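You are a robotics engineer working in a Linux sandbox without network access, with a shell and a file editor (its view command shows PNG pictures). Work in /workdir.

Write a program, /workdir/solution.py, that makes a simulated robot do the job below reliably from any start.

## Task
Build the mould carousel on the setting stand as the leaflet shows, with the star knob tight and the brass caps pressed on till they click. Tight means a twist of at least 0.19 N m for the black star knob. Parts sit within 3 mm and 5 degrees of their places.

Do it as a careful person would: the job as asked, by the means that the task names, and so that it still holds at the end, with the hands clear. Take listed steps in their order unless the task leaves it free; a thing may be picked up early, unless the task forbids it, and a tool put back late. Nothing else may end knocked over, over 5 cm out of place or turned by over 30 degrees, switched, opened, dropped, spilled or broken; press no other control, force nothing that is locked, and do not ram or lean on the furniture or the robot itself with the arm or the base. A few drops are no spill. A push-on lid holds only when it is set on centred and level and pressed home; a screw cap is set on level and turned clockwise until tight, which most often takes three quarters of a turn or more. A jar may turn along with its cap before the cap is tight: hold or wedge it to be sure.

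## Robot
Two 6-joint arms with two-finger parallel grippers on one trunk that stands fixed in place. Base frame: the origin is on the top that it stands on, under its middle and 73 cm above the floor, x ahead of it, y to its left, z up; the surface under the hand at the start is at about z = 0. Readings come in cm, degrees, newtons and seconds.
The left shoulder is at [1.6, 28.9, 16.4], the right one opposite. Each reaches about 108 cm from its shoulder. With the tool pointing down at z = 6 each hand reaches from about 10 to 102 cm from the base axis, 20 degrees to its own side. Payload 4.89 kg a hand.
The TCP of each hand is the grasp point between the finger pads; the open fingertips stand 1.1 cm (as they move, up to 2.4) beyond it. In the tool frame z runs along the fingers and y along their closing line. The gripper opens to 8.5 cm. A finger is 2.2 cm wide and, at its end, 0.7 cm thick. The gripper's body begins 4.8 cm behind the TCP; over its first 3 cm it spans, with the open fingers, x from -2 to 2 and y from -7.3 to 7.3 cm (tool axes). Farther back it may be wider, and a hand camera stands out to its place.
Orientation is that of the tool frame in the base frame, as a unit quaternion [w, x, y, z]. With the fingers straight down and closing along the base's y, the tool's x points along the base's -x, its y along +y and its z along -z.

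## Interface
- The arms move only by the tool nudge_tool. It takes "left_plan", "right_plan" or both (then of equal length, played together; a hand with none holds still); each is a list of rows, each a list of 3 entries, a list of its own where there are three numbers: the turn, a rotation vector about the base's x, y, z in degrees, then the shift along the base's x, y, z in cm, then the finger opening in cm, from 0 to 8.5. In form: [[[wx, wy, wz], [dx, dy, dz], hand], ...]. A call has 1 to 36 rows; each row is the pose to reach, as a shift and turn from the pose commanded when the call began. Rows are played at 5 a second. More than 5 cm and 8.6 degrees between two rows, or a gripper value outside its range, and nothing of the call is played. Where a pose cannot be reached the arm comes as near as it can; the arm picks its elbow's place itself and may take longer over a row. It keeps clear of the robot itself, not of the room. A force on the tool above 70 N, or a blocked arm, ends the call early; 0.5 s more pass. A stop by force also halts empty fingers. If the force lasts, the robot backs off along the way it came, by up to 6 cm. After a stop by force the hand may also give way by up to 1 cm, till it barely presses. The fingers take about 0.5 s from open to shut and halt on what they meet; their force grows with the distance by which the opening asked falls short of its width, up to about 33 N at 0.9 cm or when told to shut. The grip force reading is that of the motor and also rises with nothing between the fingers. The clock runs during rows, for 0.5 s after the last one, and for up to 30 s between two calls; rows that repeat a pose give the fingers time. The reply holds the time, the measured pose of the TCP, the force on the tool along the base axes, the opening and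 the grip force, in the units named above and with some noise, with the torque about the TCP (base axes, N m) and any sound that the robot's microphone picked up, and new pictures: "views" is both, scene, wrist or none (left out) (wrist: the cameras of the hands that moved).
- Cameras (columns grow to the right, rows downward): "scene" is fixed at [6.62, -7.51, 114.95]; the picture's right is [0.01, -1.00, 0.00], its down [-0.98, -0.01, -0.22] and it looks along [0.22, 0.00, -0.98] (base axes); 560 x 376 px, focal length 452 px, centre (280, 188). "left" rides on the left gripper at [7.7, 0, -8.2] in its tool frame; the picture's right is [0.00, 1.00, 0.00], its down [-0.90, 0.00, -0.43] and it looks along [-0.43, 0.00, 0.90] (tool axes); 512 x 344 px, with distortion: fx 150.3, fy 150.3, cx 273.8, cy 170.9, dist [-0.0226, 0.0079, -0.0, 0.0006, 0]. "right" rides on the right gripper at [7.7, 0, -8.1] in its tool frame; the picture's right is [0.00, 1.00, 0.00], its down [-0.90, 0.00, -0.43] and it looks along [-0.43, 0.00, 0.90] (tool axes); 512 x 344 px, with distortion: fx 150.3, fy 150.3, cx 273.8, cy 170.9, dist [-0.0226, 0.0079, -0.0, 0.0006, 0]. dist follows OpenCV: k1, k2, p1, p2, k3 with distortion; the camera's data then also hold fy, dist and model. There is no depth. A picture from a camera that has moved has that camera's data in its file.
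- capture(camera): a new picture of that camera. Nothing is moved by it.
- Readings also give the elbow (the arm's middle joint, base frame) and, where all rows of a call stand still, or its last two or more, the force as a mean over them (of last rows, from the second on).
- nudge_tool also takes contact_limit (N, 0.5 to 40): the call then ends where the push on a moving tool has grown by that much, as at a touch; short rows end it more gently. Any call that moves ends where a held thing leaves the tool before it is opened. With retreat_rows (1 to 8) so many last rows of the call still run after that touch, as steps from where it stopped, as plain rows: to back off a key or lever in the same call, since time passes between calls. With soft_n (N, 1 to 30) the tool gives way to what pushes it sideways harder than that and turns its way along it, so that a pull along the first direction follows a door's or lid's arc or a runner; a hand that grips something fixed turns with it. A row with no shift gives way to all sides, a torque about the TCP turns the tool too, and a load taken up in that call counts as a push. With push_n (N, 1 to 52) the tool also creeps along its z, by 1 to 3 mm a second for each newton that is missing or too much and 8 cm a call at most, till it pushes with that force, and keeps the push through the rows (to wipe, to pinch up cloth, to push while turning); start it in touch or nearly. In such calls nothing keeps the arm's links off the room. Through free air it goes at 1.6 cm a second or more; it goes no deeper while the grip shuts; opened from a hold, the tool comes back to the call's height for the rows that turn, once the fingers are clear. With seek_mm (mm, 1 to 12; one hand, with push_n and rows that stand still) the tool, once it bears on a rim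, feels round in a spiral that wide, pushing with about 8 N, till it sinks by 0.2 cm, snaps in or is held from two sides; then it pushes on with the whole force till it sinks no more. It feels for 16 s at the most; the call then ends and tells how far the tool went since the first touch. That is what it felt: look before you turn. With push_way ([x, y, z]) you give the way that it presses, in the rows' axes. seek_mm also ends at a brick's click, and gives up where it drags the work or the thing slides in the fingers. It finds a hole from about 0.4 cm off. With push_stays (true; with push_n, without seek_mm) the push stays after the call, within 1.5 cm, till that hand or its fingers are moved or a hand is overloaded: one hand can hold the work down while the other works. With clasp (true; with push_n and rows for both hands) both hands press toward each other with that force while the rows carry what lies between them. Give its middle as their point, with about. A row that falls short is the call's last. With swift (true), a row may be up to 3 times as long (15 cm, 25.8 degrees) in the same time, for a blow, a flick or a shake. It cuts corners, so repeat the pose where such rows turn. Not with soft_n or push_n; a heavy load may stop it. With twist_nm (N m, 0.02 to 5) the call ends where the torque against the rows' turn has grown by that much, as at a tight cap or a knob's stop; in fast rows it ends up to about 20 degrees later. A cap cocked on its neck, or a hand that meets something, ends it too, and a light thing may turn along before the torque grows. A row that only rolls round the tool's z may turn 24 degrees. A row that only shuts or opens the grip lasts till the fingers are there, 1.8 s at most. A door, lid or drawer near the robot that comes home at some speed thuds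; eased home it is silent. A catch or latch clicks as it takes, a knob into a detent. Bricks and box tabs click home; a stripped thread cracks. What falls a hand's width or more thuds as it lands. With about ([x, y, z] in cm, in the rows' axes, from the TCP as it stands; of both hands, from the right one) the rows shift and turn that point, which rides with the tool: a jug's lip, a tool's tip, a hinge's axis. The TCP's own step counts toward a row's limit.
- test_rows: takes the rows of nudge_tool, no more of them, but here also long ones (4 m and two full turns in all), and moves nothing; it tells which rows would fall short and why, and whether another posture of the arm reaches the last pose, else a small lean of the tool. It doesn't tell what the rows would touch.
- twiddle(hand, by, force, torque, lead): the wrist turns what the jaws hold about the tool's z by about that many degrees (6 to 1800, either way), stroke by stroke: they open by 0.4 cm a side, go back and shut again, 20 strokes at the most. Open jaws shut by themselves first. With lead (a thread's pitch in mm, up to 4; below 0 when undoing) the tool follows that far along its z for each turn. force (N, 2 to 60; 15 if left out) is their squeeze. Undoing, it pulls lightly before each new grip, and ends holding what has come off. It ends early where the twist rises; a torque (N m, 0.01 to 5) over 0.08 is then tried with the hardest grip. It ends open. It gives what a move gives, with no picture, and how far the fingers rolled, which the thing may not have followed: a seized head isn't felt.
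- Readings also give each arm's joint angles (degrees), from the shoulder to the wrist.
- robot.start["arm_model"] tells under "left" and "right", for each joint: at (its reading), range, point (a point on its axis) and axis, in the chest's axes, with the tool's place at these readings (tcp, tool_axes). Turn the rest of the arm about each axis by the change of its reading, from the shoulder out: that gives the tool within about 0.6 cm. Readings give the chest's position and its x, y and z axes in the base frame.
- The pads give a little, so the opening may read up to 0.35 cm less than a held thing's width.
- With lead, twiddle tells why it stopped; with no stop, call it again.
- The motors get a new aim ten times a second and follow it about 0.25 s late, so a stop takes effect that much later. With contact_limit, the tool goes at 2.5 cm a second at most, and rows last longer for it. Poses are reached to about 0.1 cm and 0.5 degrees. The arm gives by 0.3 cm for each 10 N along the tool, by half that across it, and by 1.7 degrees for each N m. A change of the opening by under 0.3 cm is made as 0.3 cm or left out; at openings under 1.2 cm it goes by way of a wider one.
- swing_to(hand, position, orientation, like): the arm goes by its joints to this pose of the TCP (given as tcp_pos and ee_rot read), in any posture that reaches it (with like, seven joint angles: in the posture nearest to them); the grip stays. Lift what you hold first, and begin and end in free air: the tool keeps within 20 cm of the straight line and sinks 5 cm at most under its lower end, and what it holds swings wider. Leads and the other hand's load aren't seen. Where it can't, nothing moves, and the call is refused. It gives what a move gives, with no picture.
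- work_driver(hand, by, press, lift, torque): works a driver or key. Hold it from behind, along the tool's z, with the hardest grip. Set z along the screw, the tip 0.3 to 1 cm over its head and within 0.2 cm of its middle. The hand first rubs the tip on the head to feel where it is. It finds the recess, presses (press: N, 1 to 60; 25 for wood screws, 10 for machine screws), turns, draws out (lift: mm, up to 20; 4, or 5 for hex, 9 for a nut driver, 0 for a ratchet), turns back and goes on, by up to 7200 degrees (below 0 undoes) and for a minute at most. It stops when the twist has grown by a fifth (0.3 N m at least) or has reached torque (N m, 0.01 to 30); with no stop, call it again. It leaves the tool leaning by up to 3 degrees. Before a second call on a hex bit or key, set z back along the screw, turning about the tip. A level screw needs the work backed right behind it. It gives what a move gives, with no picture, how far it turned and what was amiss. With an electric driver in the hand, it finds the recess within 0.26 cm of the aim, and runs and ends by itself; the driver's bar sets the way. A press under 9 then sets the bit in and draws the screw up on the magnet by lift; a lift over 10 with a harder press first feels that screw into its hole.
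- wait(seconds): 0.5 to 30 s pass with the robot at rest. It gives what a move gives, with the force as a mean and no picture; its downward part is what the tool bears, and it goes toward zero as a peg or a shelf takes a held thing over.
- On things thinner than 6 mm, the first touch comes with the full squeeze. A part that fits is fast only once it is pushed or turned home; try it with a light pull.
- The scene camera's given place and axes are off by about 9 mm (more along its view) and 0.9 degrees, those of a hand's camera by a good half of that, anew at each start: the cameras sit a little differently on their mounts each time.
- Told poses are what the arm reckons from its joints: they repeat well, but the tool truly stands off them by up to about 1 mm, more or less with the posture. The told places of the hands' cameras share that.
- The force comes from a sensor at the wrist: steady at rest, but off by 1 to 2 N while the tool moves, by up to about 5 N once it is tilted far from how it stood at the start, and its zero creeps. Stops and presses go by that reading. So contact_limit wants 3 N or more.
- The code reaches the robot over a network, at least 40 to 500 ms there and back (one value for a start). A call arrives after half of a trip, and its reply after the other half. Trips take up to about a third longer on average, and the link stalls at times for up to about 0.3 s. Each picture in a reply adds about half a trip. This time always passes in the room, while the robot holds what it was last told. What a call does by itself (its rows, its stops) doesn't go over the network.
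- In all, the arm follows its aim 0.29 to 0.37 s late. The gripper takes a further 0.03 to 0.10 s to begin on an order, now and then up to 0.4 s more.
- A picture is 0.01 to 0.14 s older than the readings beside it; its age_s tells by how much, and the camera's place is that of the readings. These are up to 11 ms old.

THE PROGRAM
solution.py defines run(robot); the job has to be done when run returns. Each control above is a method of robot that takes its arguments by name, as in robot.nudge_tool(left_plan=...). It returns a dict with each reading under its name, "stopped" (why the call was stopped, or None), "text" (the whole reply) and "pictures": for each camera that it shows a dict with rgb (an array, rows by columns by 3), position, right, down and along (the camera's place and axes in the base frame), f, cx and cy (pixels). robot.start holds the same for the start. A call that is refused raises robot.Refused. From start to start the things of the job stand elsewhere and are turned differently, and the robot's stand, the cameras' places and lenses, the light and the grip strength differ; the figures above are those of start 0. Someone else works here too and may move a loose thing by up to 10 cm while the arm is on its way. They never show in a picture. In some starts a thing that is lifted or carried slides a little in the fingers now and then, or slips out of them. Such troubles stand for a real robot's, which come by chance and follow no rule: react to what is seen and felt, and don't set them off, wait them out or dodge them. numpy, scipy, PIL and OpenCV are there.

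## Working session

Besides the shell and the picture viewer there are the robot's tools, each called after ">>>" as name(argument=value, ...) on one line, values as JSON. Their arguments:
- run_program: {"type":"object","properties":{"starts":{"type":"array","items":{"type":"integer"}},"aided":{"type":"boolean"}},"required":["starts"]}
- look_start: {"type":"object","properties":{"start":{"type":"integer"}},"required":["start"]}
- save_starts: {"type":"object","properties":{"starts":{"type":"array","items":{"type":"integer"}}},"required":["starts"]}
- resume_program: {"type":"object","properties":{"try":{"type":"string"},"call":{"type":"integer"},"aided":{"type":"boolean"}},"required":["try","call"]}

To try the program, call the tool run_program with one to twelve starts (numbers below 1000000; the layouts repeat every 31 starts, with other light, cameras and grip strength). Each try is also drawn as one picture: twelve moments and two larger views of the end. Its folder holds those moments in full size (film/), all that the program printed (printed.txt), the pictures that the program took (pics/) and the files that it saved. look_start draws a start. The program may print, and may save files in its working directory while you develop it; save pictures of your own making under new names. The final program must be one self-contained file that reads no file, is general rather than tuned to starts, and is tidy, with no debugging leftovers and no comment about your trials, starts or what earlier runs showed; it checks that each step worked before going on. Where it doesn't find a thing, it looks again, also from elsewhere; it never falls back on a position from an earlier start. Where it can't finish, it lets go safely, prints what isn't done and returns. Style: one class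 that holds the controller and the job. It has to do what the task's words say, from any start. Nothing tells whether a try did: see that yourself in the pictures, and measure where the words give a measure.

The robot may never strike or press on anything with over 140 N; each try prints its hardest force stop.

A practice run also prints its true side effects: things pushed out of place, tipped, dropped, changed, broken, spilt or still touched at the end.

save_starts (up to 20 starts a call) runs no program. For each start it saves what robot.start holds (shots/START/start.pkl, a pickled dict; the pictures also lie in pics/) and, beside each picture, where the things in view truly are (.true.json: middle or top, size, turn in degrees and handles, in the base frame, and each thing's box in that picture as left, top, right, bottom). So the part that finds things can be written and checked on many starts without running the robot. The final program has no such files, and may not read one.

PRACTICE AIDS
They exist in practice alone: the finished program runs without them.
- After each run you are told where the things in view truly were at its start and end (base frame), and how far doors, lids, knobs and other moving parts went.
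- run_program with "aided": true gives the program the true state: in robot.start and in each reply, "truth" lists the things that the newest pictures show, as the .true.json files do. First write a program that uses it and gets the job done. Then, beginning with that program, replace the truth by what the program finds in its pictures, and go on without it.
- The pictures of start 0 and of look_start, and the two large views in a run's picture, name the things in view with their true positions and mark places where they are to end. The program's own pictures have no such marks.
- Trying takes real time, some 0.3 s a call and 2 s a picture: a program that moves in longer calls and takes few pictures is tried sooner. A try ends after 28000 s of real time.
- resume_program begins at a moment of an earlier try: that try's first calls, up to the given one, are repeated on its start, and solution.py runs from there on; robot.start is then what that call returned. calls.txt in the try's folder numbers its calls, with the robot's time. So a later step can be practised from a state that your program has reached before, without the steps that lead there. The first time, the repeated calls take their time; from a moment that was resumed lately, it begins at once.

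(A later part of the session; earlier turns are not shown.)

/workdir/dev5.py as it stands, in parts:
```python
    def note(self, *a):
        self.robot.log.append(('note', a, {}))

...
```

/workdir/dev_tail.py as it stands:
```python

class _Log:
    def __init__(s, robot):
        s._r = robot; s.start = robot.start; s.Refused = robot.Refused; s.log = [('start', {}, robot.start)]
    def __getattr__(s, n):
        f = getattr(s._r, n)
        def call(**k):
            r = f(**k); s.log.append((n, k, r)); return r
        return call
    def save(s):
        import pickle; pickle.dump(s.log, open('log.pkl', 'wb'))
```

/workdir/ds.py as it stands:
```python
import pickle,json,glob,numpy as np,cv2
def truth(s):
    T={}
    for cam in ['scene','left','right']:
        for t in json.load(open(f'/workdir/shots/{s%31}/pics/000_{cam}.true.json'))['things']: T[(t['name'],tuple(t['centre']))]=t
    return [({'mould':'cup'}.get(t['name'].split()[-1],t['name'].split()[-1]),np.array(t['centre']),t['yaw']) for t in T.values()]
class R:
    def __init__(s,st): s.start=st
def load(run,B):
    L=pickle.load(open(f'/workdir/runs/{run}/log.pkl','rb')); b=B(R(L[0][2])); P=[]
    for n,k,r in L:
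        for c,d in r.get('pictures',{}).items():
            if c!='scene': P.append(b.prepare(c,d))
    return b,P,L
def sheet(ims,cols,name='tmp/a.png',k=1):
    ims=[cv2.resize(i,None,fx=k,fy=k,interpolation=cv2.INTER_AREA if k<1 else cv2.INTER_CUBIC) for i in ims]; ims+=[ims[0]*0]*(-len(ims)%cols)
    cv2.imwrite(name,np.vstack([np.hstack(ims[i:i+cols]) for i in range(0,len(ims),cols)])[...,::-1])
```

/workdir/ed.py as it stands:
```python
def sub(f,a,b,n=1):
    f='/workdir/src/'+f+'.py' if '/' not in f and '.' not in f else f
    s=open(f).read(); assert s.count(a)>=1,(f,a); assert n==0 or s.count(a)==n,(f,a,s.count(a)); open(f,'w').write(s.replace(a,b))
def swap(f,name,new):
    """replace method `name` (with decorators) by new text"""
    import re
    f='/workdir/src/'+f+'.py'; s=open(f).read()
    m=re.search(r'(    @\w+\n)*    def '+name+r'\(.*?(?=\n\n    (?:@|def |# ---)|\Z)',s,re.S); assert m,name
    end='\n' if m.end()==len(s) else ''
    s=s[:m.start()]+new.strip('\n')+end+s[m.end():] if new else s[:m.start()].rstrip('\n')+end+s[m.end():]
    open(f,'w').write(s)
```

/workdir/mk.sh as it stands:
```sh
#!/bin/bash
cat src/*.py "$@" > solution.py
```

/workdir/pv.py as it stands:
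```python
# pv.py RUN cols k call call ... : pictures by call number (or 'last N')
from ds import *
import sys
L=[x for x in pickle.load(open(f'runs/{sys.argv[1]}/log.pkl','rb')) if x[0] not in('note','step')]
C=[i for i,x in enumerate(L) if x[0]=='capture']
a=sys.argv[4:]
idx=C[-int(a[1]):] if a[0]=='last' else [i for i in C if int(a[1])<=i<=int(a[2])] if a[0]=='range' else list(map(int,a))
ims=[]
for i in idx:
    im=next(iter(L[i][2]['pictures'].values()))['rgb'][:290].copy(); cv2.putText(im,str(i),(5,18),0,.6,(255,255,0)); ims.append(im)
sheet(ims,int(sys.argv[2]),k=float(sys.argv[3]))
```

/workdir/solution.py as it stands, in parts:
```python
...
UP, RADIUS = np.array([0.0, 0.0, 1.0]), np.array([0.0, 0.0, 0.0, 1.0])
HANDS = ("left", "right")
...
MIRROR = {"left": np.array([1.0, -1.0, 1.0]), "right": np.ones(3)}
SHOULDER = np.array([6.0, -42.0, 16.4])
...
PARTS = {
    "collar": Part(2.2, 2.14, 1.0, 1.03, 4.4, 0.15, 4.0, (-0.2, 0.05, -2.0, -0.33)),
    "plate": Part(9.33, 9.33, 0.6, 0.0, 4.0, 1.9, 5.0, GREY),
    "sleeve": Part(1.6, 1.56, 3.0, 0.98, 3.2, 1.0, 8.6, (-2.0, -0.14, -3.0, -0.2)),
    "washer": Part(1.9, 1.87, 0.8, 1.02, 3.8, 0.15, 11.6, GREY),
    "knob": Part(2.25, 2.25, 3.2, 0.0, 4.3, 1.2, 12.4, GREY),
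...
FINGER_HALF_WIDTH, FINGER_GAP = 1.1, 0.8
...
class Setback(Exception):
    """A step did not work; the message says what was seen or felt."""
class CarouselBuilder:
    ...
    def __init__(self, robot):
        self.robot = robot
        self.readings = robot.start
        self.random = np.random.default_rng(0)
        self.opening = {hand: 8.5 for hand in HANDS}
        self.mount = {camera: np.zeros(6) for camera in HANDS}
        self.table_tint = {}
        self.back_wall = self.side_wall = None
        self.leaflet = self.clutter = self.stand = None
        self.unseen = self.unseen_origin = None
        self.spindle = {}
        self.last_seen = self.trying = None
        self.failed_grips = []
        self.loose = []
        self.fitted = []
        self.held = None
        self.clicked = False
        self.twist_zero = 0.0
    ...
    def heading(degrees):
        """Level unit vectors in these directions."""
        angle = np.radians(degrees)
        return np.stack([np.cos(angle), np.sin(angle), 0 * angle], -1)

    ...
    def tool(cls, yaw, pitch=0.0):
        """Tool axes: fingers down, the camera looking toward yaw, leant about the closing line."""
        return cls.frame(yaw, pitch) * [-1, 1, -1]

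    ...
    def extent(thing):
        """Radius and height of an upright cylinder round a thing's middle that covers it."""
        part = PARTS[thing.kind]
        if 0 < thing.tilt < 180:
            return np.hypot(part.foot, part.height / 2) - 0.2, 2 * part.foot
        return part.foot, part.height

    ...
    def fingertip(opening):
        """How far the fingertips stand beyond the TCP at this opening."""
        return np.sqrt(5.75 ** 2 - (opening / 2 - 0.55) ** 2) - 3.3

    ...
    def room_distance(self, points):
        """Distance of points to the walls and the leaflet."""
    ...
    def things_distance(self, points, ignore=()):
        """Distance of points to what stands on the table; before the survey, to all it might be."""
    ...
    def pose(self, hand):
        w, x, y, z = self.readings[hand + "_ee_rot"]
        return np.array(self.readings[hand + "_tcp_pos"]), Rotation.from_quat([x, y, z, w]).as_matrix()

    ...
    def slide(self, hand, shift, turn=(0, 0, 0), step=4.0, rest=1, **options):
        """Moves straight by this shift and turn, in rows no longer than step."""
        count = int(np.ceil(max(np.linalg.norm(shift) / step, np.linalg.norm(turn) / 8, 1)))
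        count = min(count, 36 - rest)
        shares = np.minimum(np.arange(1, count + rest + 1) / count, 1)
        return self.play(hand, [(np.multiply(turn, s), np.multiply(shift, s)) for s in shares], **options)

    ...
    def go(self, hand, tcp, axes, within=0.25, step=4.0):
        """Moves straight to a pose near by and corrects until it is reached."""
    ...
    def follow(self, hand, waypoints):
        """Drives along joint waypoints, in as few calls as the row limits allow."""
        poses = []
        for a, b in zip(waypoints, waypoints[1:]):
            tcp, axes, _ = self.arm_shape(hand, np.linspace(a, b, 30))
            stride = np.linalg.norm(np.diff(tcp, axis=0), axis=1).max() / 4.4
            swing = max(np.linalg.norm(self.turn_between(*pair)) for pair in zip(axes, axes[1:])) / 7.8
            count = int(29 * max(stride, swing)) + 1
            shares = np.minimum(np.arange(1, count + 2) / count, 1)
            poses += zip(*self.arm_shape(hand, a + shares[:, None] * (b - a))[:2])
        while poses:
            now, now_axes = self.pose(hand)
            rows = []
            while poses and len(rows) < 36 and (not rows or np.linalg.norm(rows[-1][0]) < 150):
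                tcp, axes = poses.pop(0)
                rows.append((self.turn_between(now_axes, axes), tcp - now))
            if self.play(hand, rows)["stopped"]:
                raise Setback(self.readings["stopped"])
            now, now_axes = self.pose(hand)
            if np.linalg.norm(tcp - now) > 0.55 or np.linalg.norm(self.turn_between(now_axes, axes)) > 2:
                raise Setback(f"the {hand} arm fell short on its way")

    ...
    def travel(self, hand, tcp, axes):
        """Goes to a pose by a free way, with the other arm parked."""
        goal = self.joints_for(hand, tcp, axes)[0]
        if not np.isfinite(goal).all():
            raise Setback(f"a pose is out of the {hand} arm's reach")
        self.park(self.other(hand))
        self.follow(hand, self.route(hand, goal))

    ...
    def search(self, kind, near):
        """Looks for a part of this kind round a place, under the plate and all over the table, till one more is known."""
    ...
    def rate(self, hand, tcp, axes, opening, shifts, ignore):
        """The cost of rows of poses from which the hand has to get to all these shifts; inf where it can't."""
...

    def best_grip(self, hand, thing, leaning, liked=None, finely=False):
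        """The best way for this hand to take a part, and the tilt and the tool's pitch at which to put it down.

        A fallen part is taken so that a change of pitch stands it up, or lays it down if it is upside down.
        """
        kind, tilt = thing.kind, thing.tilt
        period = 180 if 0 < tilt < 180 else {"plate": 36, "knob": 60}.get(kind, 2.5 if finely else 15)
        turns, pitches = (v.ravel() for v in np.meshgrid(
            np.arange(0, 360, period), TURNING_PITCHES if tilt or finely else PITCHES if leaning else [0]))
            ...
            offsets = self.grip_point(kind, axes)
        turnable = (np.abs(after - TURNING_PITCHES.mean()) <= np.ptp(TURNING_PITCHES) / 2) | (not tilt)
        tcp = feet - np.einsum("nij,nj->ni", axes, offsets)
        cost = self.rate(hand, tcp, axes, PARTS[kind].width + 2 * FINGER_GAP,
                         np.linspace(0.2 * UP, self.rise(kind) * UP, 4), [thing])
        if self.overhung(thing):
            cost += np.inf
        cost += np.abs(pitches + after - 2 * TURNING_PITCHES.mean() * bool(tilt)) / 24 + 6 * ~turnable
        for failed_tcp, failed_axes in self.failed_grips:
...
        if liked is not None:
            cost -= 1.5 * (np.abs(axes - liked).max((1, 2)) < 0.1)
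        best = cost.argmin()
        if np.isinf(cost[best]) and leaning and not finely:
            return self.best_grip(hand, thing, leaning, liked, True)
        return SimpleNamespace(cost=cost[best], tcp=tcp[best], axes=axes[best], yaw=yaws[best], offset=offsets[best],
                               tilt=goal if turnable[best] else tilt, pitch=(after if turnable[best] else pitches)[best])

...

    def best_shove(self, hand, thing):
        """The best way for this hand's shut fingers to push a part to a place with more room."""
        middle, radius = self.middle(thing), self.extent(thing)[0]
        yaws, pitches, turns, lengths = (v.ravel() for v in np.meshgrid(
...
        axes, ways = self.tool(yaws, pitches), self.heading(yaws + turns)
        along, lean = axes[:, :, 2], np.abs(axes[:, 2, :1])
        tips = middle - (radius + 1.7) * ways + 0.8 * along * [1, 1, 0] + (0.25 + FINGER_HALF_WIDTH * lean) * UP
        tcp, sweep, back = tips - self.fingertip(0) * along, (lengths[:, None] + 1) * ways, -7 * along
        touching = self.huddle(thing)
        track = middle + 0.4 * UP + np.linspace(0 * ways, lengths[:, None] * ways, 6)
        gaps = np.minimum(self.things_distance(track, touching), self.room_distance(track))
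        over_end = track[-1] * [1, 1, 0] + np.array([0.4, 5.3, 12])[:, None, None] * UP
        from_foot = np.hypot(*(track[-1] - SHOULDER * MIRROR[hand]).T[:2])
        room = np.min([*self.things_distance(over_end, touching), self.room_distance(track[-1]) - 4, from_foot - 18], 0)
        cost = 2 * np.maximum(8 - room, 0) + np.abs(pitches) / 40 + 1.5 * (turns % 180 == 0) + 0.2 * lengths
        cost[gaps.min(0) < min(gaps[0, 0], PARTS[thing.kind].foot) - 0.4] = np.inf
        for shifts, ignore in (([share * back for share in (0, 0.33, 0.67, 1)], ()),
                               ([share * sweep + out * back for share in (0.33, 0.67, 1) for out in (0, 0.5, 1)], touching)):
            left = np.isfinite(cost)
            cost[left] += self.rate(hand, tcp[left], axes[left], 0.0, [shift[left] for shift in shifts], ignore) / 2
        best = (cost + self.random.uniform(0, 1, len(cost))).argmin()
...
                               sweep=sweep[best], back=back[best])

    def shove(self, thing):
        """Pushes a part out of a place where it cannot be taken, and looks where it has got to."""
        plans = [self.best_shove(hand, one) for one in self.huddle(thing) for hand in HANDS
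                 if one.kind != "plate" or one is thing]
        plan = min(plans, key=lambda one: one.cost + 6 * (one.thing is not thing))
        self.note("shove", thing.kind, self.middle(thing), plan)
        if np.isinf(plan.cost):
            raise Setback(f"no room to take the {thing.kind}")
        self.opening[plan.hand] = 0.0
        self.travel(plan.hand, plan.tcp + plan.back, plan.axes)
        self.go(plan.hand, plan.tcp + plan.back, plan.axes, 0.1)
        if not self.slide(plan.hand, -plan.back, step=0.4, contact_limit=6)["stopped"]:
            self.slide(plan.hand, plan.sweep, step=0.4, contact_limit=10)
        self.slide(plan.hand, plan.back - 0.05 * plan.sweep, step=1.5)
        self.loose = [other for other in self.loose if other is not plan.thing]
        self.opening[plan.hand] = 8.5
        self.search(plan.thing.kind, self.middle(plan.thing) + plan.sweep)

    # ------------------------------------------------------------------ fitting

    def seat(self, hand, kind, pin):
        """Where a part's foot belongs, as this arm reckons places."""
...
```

```bash
cd /workdir && python3 lg.py 020_start10 o | tr -d '\n' | sed 's/  n /\n n /g; s/  s /\n s /g' | sed 's/thing=namespace([^=]*=[^=]*=[^=]*=[^=]*=[^=]*=[^=]*=[^=]*=[^=]*),//; s/array//g; s/  */ /g' | cut -c1-620 | head -40
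```

```text
 s 13 ('cup', 3) 0
 n SETBACK the cup is not where it was seen
 n shove cup [ 32.93 -15.12 0. ] namespace(cost=np.float64(8.726914755557802), hand='right', tcp=([ 38.28, -15.45, 2.54]), axes=([[-0.29, 0.87, -0.41], [ 0.5 , 0.5 , 0.71], [ 0.82, 0. , -0.57]]), sweep=([-9.85, -1.74, 0. ]), back=([ 2.87, -4.97, 4.02]))7 1091s r nudg 19 {'contact_limit': 6} [ 39.94 -18.23 4.74] [-2.5 1.6 1.9] [-0.24 -0.16 -0.05] 0.0 11 : the force on the tool changed 
 n shove cup [ 33.48 -14.69 0. ] namespace(cost=np.float64(10.63959853749241), hand='right', tcp=([ 38.82, -15.01, 2.54]), axes=([[-0.29, 0.87, -0.41], [ 0.5 , 0.5 , 0.71], [ 0.82, 0. , -0.57]]), sweep=([-9.85, -1.74, 0. ]), back=([ 2.87, -4.97, 4.02]))15 1125s r nudg 19 {'contact_limit': 6} [ 40.69 -18.06 5.05] [-2.5 2.1 1.1] [-0.33 -0.23 -0.09] 0.0 9 : the force on the tool changed 
 n shove cup [ 33.75 -14.25 0. ] namespace(cost=np.float64(14.214858978784411), hand='right', tcp=([ 38.83, -15.95, 2.54]), axes=([[-0.15, 0.97, -0.21], [ 0.55, 0.26, 0.79], [ 0.82, 0. , -0.57]]), sweep=([-9.96, 0.87, 0. ]), back=([ 1.48, -5.54, 4.02]))22 1159s r nudg 19 {'contact_limit': 6} [ 39.58 -18.46 4.46] [-2.3 2.7 0.3] [-0.35 -0.15 -0.15] 0.0 12 : the force on the tool changed 
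 n shove cup [ 33.3 -14.61 0. ] namespace(cost=np.float64(10.782885272110438), hand='right', tcp=([ 38.65, -14.94, 2.54]), axes=([[-0.29, 0.87, -0.41], [ 0.5 , 0.5 , 0.71], [ 0.82, 0. , -0.57]]), sweep=([-9.85, -1.74, 0. ]), back=([ 2.87, -4.97, 4.02]))32 1202s r nudg 19 {'contact_limit': 6} [ 40.45 -18.03 5.09] [-1.9 1.3 1. ] [-0.16 -0.17 -0.1 ] 0.0 9 : the force on the tool changed 
 n shove cup [ 33.55 -14.44 0. ] namespace(cost=np.float64(13.361191525398453), hand='right', tcp=([ 38.63, -16.14, 2.54]), axes=([[-0.15, 0.97, -0.21], [ 0.55, 0.26, 0.79], [ 0.82, 0. , -0.57]]), sweep=([-9.96, 0.87, 0. ]), back=([ 1.48, -5.54, 4.02]))39 1236s r nudg 19 {'contact_limit': 6} [ 38.84 -16.92 3.04] [-2.7 0.1 -1.6] [-0.33 -0.21 -0.22] 0.0 18 : the force on the tool changed 
 n shove cup [ 33.64 -14.21 0. ] namespace(cost=np.float64(14.12505018382484), hand='right', tcp=([ 38.72, -15.91, 2.54]), axes=([[-0.15, 0.97, -0.21], [ 0.55, 0.26, 0.79], [ 0.82, 0. , -0.57]]), sweep=([-9.96, 0.87, 0. ]), back=([ 1.48, -5.54, 4.02]))46 1271s r nudg 19 {'contact_limit': 6} [ 39.01 -16.99 3.32] [-2.7 0.7 0.4] [-0.37 -0.22 -0.17] 0.0 17 : the force on the tool changed 
 n shove cup [ 33.19 -14.15 0. ] namespace(cost=np.float64(13.45550134335108), hand='right', tcp=([ 38.27, -15.85, 2.54]), axes=([[-0.15, 0.97, -0.21], [ 0.55, 0.26, 0.79], [ 0.82, 0. , -0.57]]), sweep=([-9.96, 0.87, 0. ]), back=([ 1.48, -5.54, 4.02]))53 1306s r nudg 19 {'contact_limit': 6} [ 38.59 -16.98 3.31] [-1.8 1. -0.8] [-0.28 -0.14 -0.09] 0.0 17 : the force on the tool changed 
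 n SETBACK the cup could not be taken from above
 n examined cup [ 39.11 -12.51 5.6 ] -0.0 0 0 0 [0. 0. 0.]
 n shove cup [ 33.26 -14.61 0. ] namespace(cost=np.float64(10.766200400871782), hand='right', tcp=([ 38.61, -14.94, 2.54]), axes=([[-0.29, 0.87, -0.41], [ 0.5 , 0.5 , 0.71], [ 0.82, 0. , -0.57]]), sweep=([-9.85, -1.74, 0. ]), back=([ 2.87, -4.97, 4.02]))98 1452s r nudg 19 {'contact_limit': 6} [ 39.68 -16.91 4.01] [-2.7 1.3 -0.8] [-0.34 -0.2 0. ] 0.0 13 : the force on the tool changed 
 n shove cup [ 33.66 -14.09 0. ] namespace(cost=np.float64(14.4651557940572), hand='right', tcp=([ 38.74, -15.79, 2.54]), axes=([[-0.15, 0.97, -0.21], [ 0.55, 0.26, 0.79], [ 0.82, 0. , -0.57]]), sweep=([-9.96, 0.87, 0. ]), back=([ 1.48, -5.54, 4.02]))105 1487s r nudg 19 {'contact_limit': 6} [ 39.08 -17.01 3.38] [-1.9 0.5 0.1] [-0.29 -0.16 -0.13] 0.0 16 : the force on the tool changed 
 n shove cup [ 32.62 -13.92 0. ] namespace(cost=np.float64(12.937078722845984), hand='right', tcp=([ 37.7 , -15.62, 2.54]), axes=([[-0.15, 0.97, -0.21], [ 0.55, 0.26, 0.79], [ 0.82, 0. , -0.57]]), sweep=([-9.96, 0.87, 0. ]), back=([ 1.48, -5.54, 4.02]))112 1523s r nudg 19 {'contact_limit': 6} [ 37.98 -16.86 3.39] [-2.4 1. -1.3] [-0.18 -0.11 -0.09] 0.0 16 : the force on the tool changed 
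 n shove cup [ 33.43 -14.48 0. ] namespace(cost=np.float64(13.069944954520382), hand='right', tcp=([ 38.51, -16.17, 2.54]), axes=([[-0.15, 0.97, -0.21], [ 0.55, 0.26, 0.79], [ 0.82, 0. , -0.57]]), sweep=([-9.96, 0.87, 0. ]), back=([ 1.48, -5.54, 4.02]))119 1560s r nudg 19 {'contact_limit': 6} [ 38.75 -16.92 3.09] [-2.5 0.7 -0.2] [-0.46 -0.17 -0.14] 0.0 18 : the force on the tool changed 
 n shove cup [ 33.39 -14.52 0. ] namespace(cost=np.float64(12.8866315896119), hand='right', tcp=([ 38.46, -16.22, 2.54]), axes=([[-0.15, 0.97, -0.21], [ 0.55, 0.26, 0.79], [ 0.82, 0. , -0.57]]), sweep=([-9.96, 0.87, 0. ]), back=([ 1.48, -5.54, 4.02]))127 1594s r nudg 19 {'contact_limit': 6} [ 38.69 -16.88 2.82] [-3.3 -0.1 -0.9] [-0.29 -0.17 -0.17] 0.0 18 : the force on the tool changed 
 n shove cup [ 33.46 -14.43 0. ] namespace(cost=np.float64(13.226114581862404), hand='right', tcp=([ 38.54, -16.13, 2.54]), axes=([[-0.15, 0.97, -0.21], [ 0.55, 0.26, 0.79], [ 0.82, 0. , -0.57]]), sweep=([-9.96, 0.87, 0. ]), back=([ 1.48, -5.54, 4.02]))134 1631s r nudg 19 {'contact_limit': 6} [ 38.79 -16.9 3.09] [-1.4 0.8 -1.1] [-0.3 -0.1 -0.04] 0.0 18 : the force on the tool changed 
 n shove cup [ 32.8 -15.01 0. ] namespace(cost=np.float64(8.065034916157138), hand='right', tcp=([ 37. , -15.26, 2.54]), axes=([[-0.15, 0.97, -0.21], [ 0.55, 0.26, 0.79], [ 0.82, 0. , -0.57]]), sweep=([-9.66, -2.59, 0. ]), back=([ 1.48, -5.54, 4.02]))144 1685s r nudg 19 {'contact_limit': 6} [ 37.46 -16.68 3.52] [-1. 2.3 0.1] [-0.26 -0.06 -0.03] 0.0 16 : the force on the tool changed 
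 n SETBACK the cup could not be taken from above
 n shove cup [ 33.3 -15.2 0. ] namespace(cost=np.float64(14.707242785799341), hand='left', tcp=([ 28.1 , -15.28, 2.81]), axes=([[ 0.38, 0.87, 0.32], [ 0.66, -0.5 , 0.56], [ 0.64, 0. , -0.77]]), sweep=([ 9.85, -1.74, 0. ]), back=([-2.25, -3.9 , 5.36]))174 1802s l nudg 19 {'contact_limit': 6} [ 28.07 -15.23 2.84] [ 0.3 -0.5 0.6] [-0.01 0.09 0.11] 0.0 175 1808s l nudg 26 {'contact_limit': 10} [ 37.95 -17.02 2.82] [ 0.8 -0.5 0.6] [-0.03 0.17 0.15] 0.0 
 n shove cup [ 39.22 -12.63 0. ] namespace(cost=np.float64(14.047982915530465), hand='left', tcp=([ 37.46, -18.17, 2.81]), axes=([[ 0. , 1. , 0. ], [ 0.77, -0. , 0.64], [ 0.64, 0. , -0.77]]), sweep=([5.64, 2.05, 0. ]), back=([-0. , -4.5 , 5.36]))182 1837s l nudg 19 {'contact_limit': 6} [ 37.48 -18.19 2.87] [ 0.4 -0.7 1.3] [-0.05 0.07 0.08] 0.0 183 1841s l nudg 16 {'contact_limit': 10} [ 43.1 -16.1 2.79] [ 0.5 -0.9 1.8] [-0.1 0.08 0.08] 0.0 
 n examined cup [ 52.39 -12.16 2.29] 124.76 95.5 3 3 [0.89 2.12 1.08]
 n shove cup [ 39.22 -12.63 0. ] namespace(cost=np.float64(16.660816617443448), hand='left', tcp=([ 46.65, -19.39, 2.9 ]), axes=([[ 0. , 1. , 0. ], [ 0.94, -0. , 0.34], [ 0.34, 0. , -0.94]]), sweep=([0., 6., 0.]), back=([-0. , -2.39, 6.58]))198 1896s l nudg 19 {'contact_limit': 6} [ 46.71 -19.36 2.91] [ 0.1 -0.6 1.2] [0.01 0.04 0.03] 0.0 199 1900s l nudg 16 {'contact_limit': 10} [ 46.66 -13.37 2.9 ] [ 0.7 -0.3 0.3] [0.01 0.1 0.04] 0.0 211 1933s l nudg 24 {'contact_limit': 5} [50.34 -9.1 3.36] [-0.8 -0.2 -1.6] [-0.04 -0.18 0.06] 5.72 216 1946s l nudg 25 {'contact_limit': 5} [ 34.09 -25.47 3.36] [-0.4 -0.2 1.4] [ 0
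 n examined cup [ 37.96 -25.2 2.29] -179.11 95.5 3 3 [1.09 2.09 1.27]230 1981s l nudg 24 {'contact_limit': 5} [ 33.73 -25.24 3.3 ] [-1. -0.8 -1.8] [ 0.13 -0.24 0.1 ] 5.68 235 1996s l nudg 25 {'contact_limit': 5} [ 36.12 -27.62 4.17] [-0.9 -2.6 -2.1] [-0.14 0.27 -0.18] 4.12 
 n examined cup [ 35.06 -28.45 0. ] -0.0 0 3 3 [2.48 1.15 1.31]249 2030s l nudg 24 {'contact_limit': 5} [ 35.05 -28.44 4.47] [-0.9 0.3 -0.5] [-0.03 -0.12 0. ] 5.72 
 n slip cup 0.02 [-0.02 0. 4.48] 0.03
 n aim [-0.02 0. 5. ] 0.94260 2048s l nudg 25 {'contact_limit': 5} [30.32 -2.13 11. ] [ 0.2 -0.4 0.4] [ 0.03 -0.15 -0.01] 4.08 
 n down [0.09 0.03 0.02]
 n seen cup left
 s 14 ('cup', 4) 263
 n SETBACK no loose cup is to be seen
 n shove cup [44.74 -7.11 0. ] namespace(cost=np.float64(inf), hand='left', tcp=([38.95, -7.11, 2.81]), axes=([[-0.77, -0. , 0.64], [-0. , 1. , 0. ], [-0.64, 0. , -0.77]]), sweep=([6., 0., 0.]), back=([-4.5 , -0. , 5.36]))
 n SETBACK no room to take the cup
 n shove cup [44.74 -7.11 0. ] namespace(cost=np.float64(inf), hand='left', tcp=([38.95, -7.11, 2.81]), axes=([[-0.77, -0. , 0.64], [-0. , 1. , 0. ], [-0.64, 0. , -0.77]]), sweep=([6., 0., 0.]), back=([-4.5 , -0. , 5.36]))
 n SETBACK no room to take the cup
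 n shove cup [44.74 -7.11 0. ] namespace(cost=np.float64(inf), hand='left', tcp=([38.95, -7.11, 2.81]), axes=([[-0.77, -0. , 0.64], [-0. , 1. , 0. ], [-0.64, 0. , -0.77]]), sweep=([6., 0., 0.]), back=([-4.5 , -0. , 5.36]))
 n SETBACK no room to take the cup
 n shove cup [44.74 -7.11 0. ] namespace(cost=np.float64(inf), hand='left', tcp=([38.95, -7.11, 2.81]), axes=([[-0.77, -0. , 0.64], [-0. , 1. , 0. ], [-0.64, 0. , -0.77]]), sweep=([6., 0., 0.]), back=([-4.5 , -0. , 5.36]))
 n SETBACK no room to take the cup
```

```bash
cd /workdir && python3 pv.py 020_start10 3 1.0 range 165 204
```

```text
(no output)
```

View /workdir/tmp/a.png

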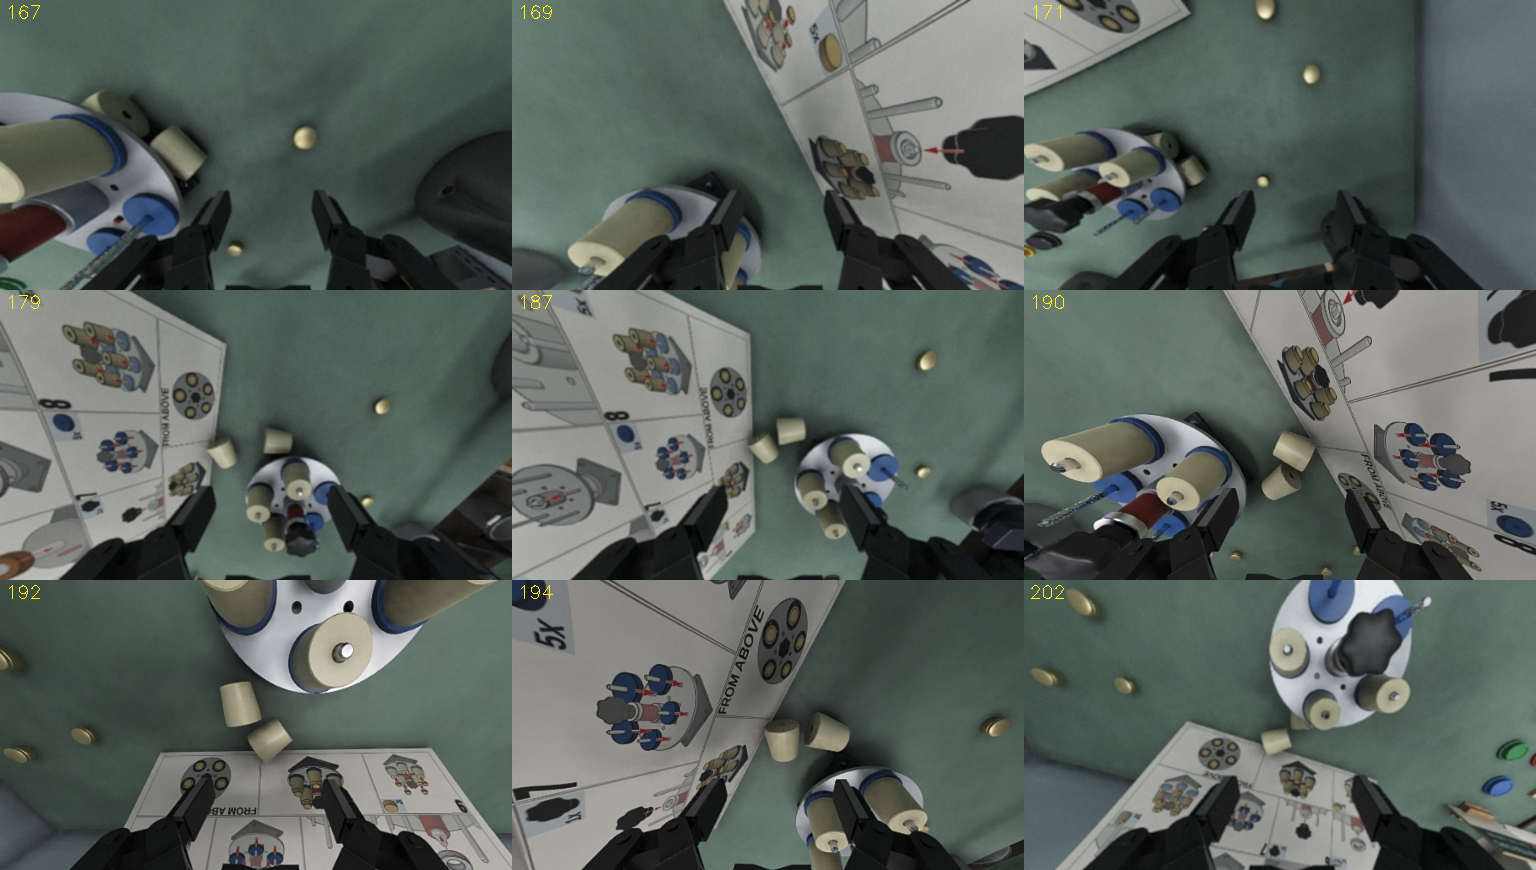

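```bash
cd /workdir && cat > tmp/p.py <<'E'
from ed import *
sub('h_pick','''        for failed_tcp, failed_axes in self.failed_grips:
            cost += 9 * ((np.linalg.norm(tcp - failed_tcp, axis=1) < 3) & (np.abs(axes - failed_axes).max((1, 2)) < 0.5))
''','''        cost += 9 * self.failures_like(tcp, axes)
''')
sub('h_pick','''    def best_grip(self''','''    def failures_like(self, tcp, axes):
        """For rows of poses, how often the hand has had a setback at about this pose."""
        return sum((np.linalg.norm(tcp - failed_tcp, axis=1) < 3) & (np.abs(axes - failed_axes).max((1, 2)) < 0.5)
                   for failed_tcp, failed_axes in self.failed_poses)

    def best_grip(self''')
sub('b_class','failed_grips','failed_poses'); sub('i_fit','failed_grips','failed_poses')
swap('h_pick','best_shove','''
    def best_shove(self, hand, thing):
        """The best way for this hand's shut fingers to push a part to a place with more room."""
        middle, radius, touching = self.middle(thing), self.extent(thing)[0], self.huddle(thing)
        yaws, pitches, turns, lengths = (v.ravel() for v in np.meshgrid(
            np.arange(0, 360, 15), (-40, -20, 0, 20, 40, 55, 65, 72), (0, 70, 90, 110, 180, 250, 270, 290), (5, 9)))
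        axes, ways = self.tool(yaws, pitches), self.heading(yaws + turns)
        along, lean = axes[:, :, 2], np.abs(axes[:, 2, :1])
        tips = middle - (radius + 1.7) * ways + 0.8 * along * [1, 1, 0] + (0.25 + FINGER_HALF_WIDTH * lean) * UP
        tcp, sweep, back = tips - self.fingertip(0) * along, (lengths[:, None] + 1) * ways, -7 * along
        track = middle + 0.4 * UP + np.linspace(0 * ways, lengths[:, None] * ways, 6)
        gaps = np.minimum(self.things_distance(track, touching), self.room_distance(track))
        ends = track[[0, -1]] * [1, 1, 0]
        before, room = np.min([*(self.things_distance(ends + z * UP, touching) for z in (0.4, 5.3, 12)),
                               self.room_distance(ends) - 4,
                               np.linalg.norm(ends - SHOULDER * MIRROR[hand] * [1, 1, 0], axis=2) - 18], 0)
        cost = (2 * np.maximum(8 - room, 0) + np.abs(pitches) / 40 + 1.5 * (turns % 180 == 0) + 0.2 * lengths
                + 9 * self.failures_like(tcp, axes))
        cost[(gaps.min(0) < min(gaps[0, 0], PARTS[thing.kind].foot) - 0.4) | (room < before + 1)] = np.inf
        coming = [share * back for share in (0, 0.33, 0.67, 1)]
        going = [share * sweep + out * back for share in (0.33, 0.67, 1) for out in (0, 0.5, 1)]
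        for shifts, ignore in ((coming, ()), (going, touching)):
            left = np.isfinite(cost)
            cost[left] += self.rate(hand, tcp[left], axes[left], 0.0, [shift[left] for shift in shifts], ignore) / 2
        best = cost.argmin()
        return SimpleNamespace(cost=cost[best], hand=hand, thing=thing, tcp=tcp[best], axes=axes[best],
                               sweep=sweep[best], back=back[best])
''')
swap('h_pick','shove','''
    def shove(self, thing):
        """Pushes a part out of a place where it cannot be taken, and looks where it has got to."""
        huddle = [one for one in self.huddle(thing) if one.kind != "plate" or one is thing]
        plan = min((self.best_shove(hand, one) for one in huddle for hand in HANDS),
                   key=lambda one: one.cost + 6 * (one.thing is not thing))
        self.note("shove", thing.kind, self.middle(thing), plan.cost, plan.hand, self.middle(plan.thing), plan.sweep, plan.back)
        if np.isinf(plan.cost):
            thing.votes -= 4
            raise Setback(f"no room to take the {thing.kind}")
        self.failed_poses.append((plan.tcp, plan.axes))
        self.opening[plan.hand] = 0.0
        self.travel(plan.hand, plan.tcp + plan.back, plan.axes)
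        self.go(plan.hand, plan.tcp + plan.back, plan.axes, 0.1)
        if not self.slide(plan.hand, -plan.back, step=0.4, contact_limit=6)["stopped"]:
            self.slide(plan.hand, plan.sweep, step=0.3, contact_limit=10)
        self.slide(plan.hand, plan.back - 0.05 * plan.sweep, step=1.5)
        self.loose = [other for other in self.loose if not any(other is one for one in huddle)]
        self.opening[plan.hand] = 8.5
        self.search(thing.kind, self.middle(thing) + plan.sweep)
''')
sub('d_move','''        """Drives along joint waypoints, in as few calls as the row limits allow."""
        poses = []
''','''        """Drives along joint waypoints, more gently with a load, in as few calls as the row limits allow."""
        poses, step = [], 4.4 if self.held is None else 2.6
''')
sub('d_move','axis=1).max() / 4.4','axis=1).max() / step')
E
PYTHONPATH=. python3 tmp/p.py; ./mk.sh dev5.py dev_tail.py; sed -i 's/^RATE, LO, HI = .*/RATE, LO, HI = 0.35, 0.15, 0.95/' solution.py; python3 -m py_compile solution.py
```

```text
(no output)
```

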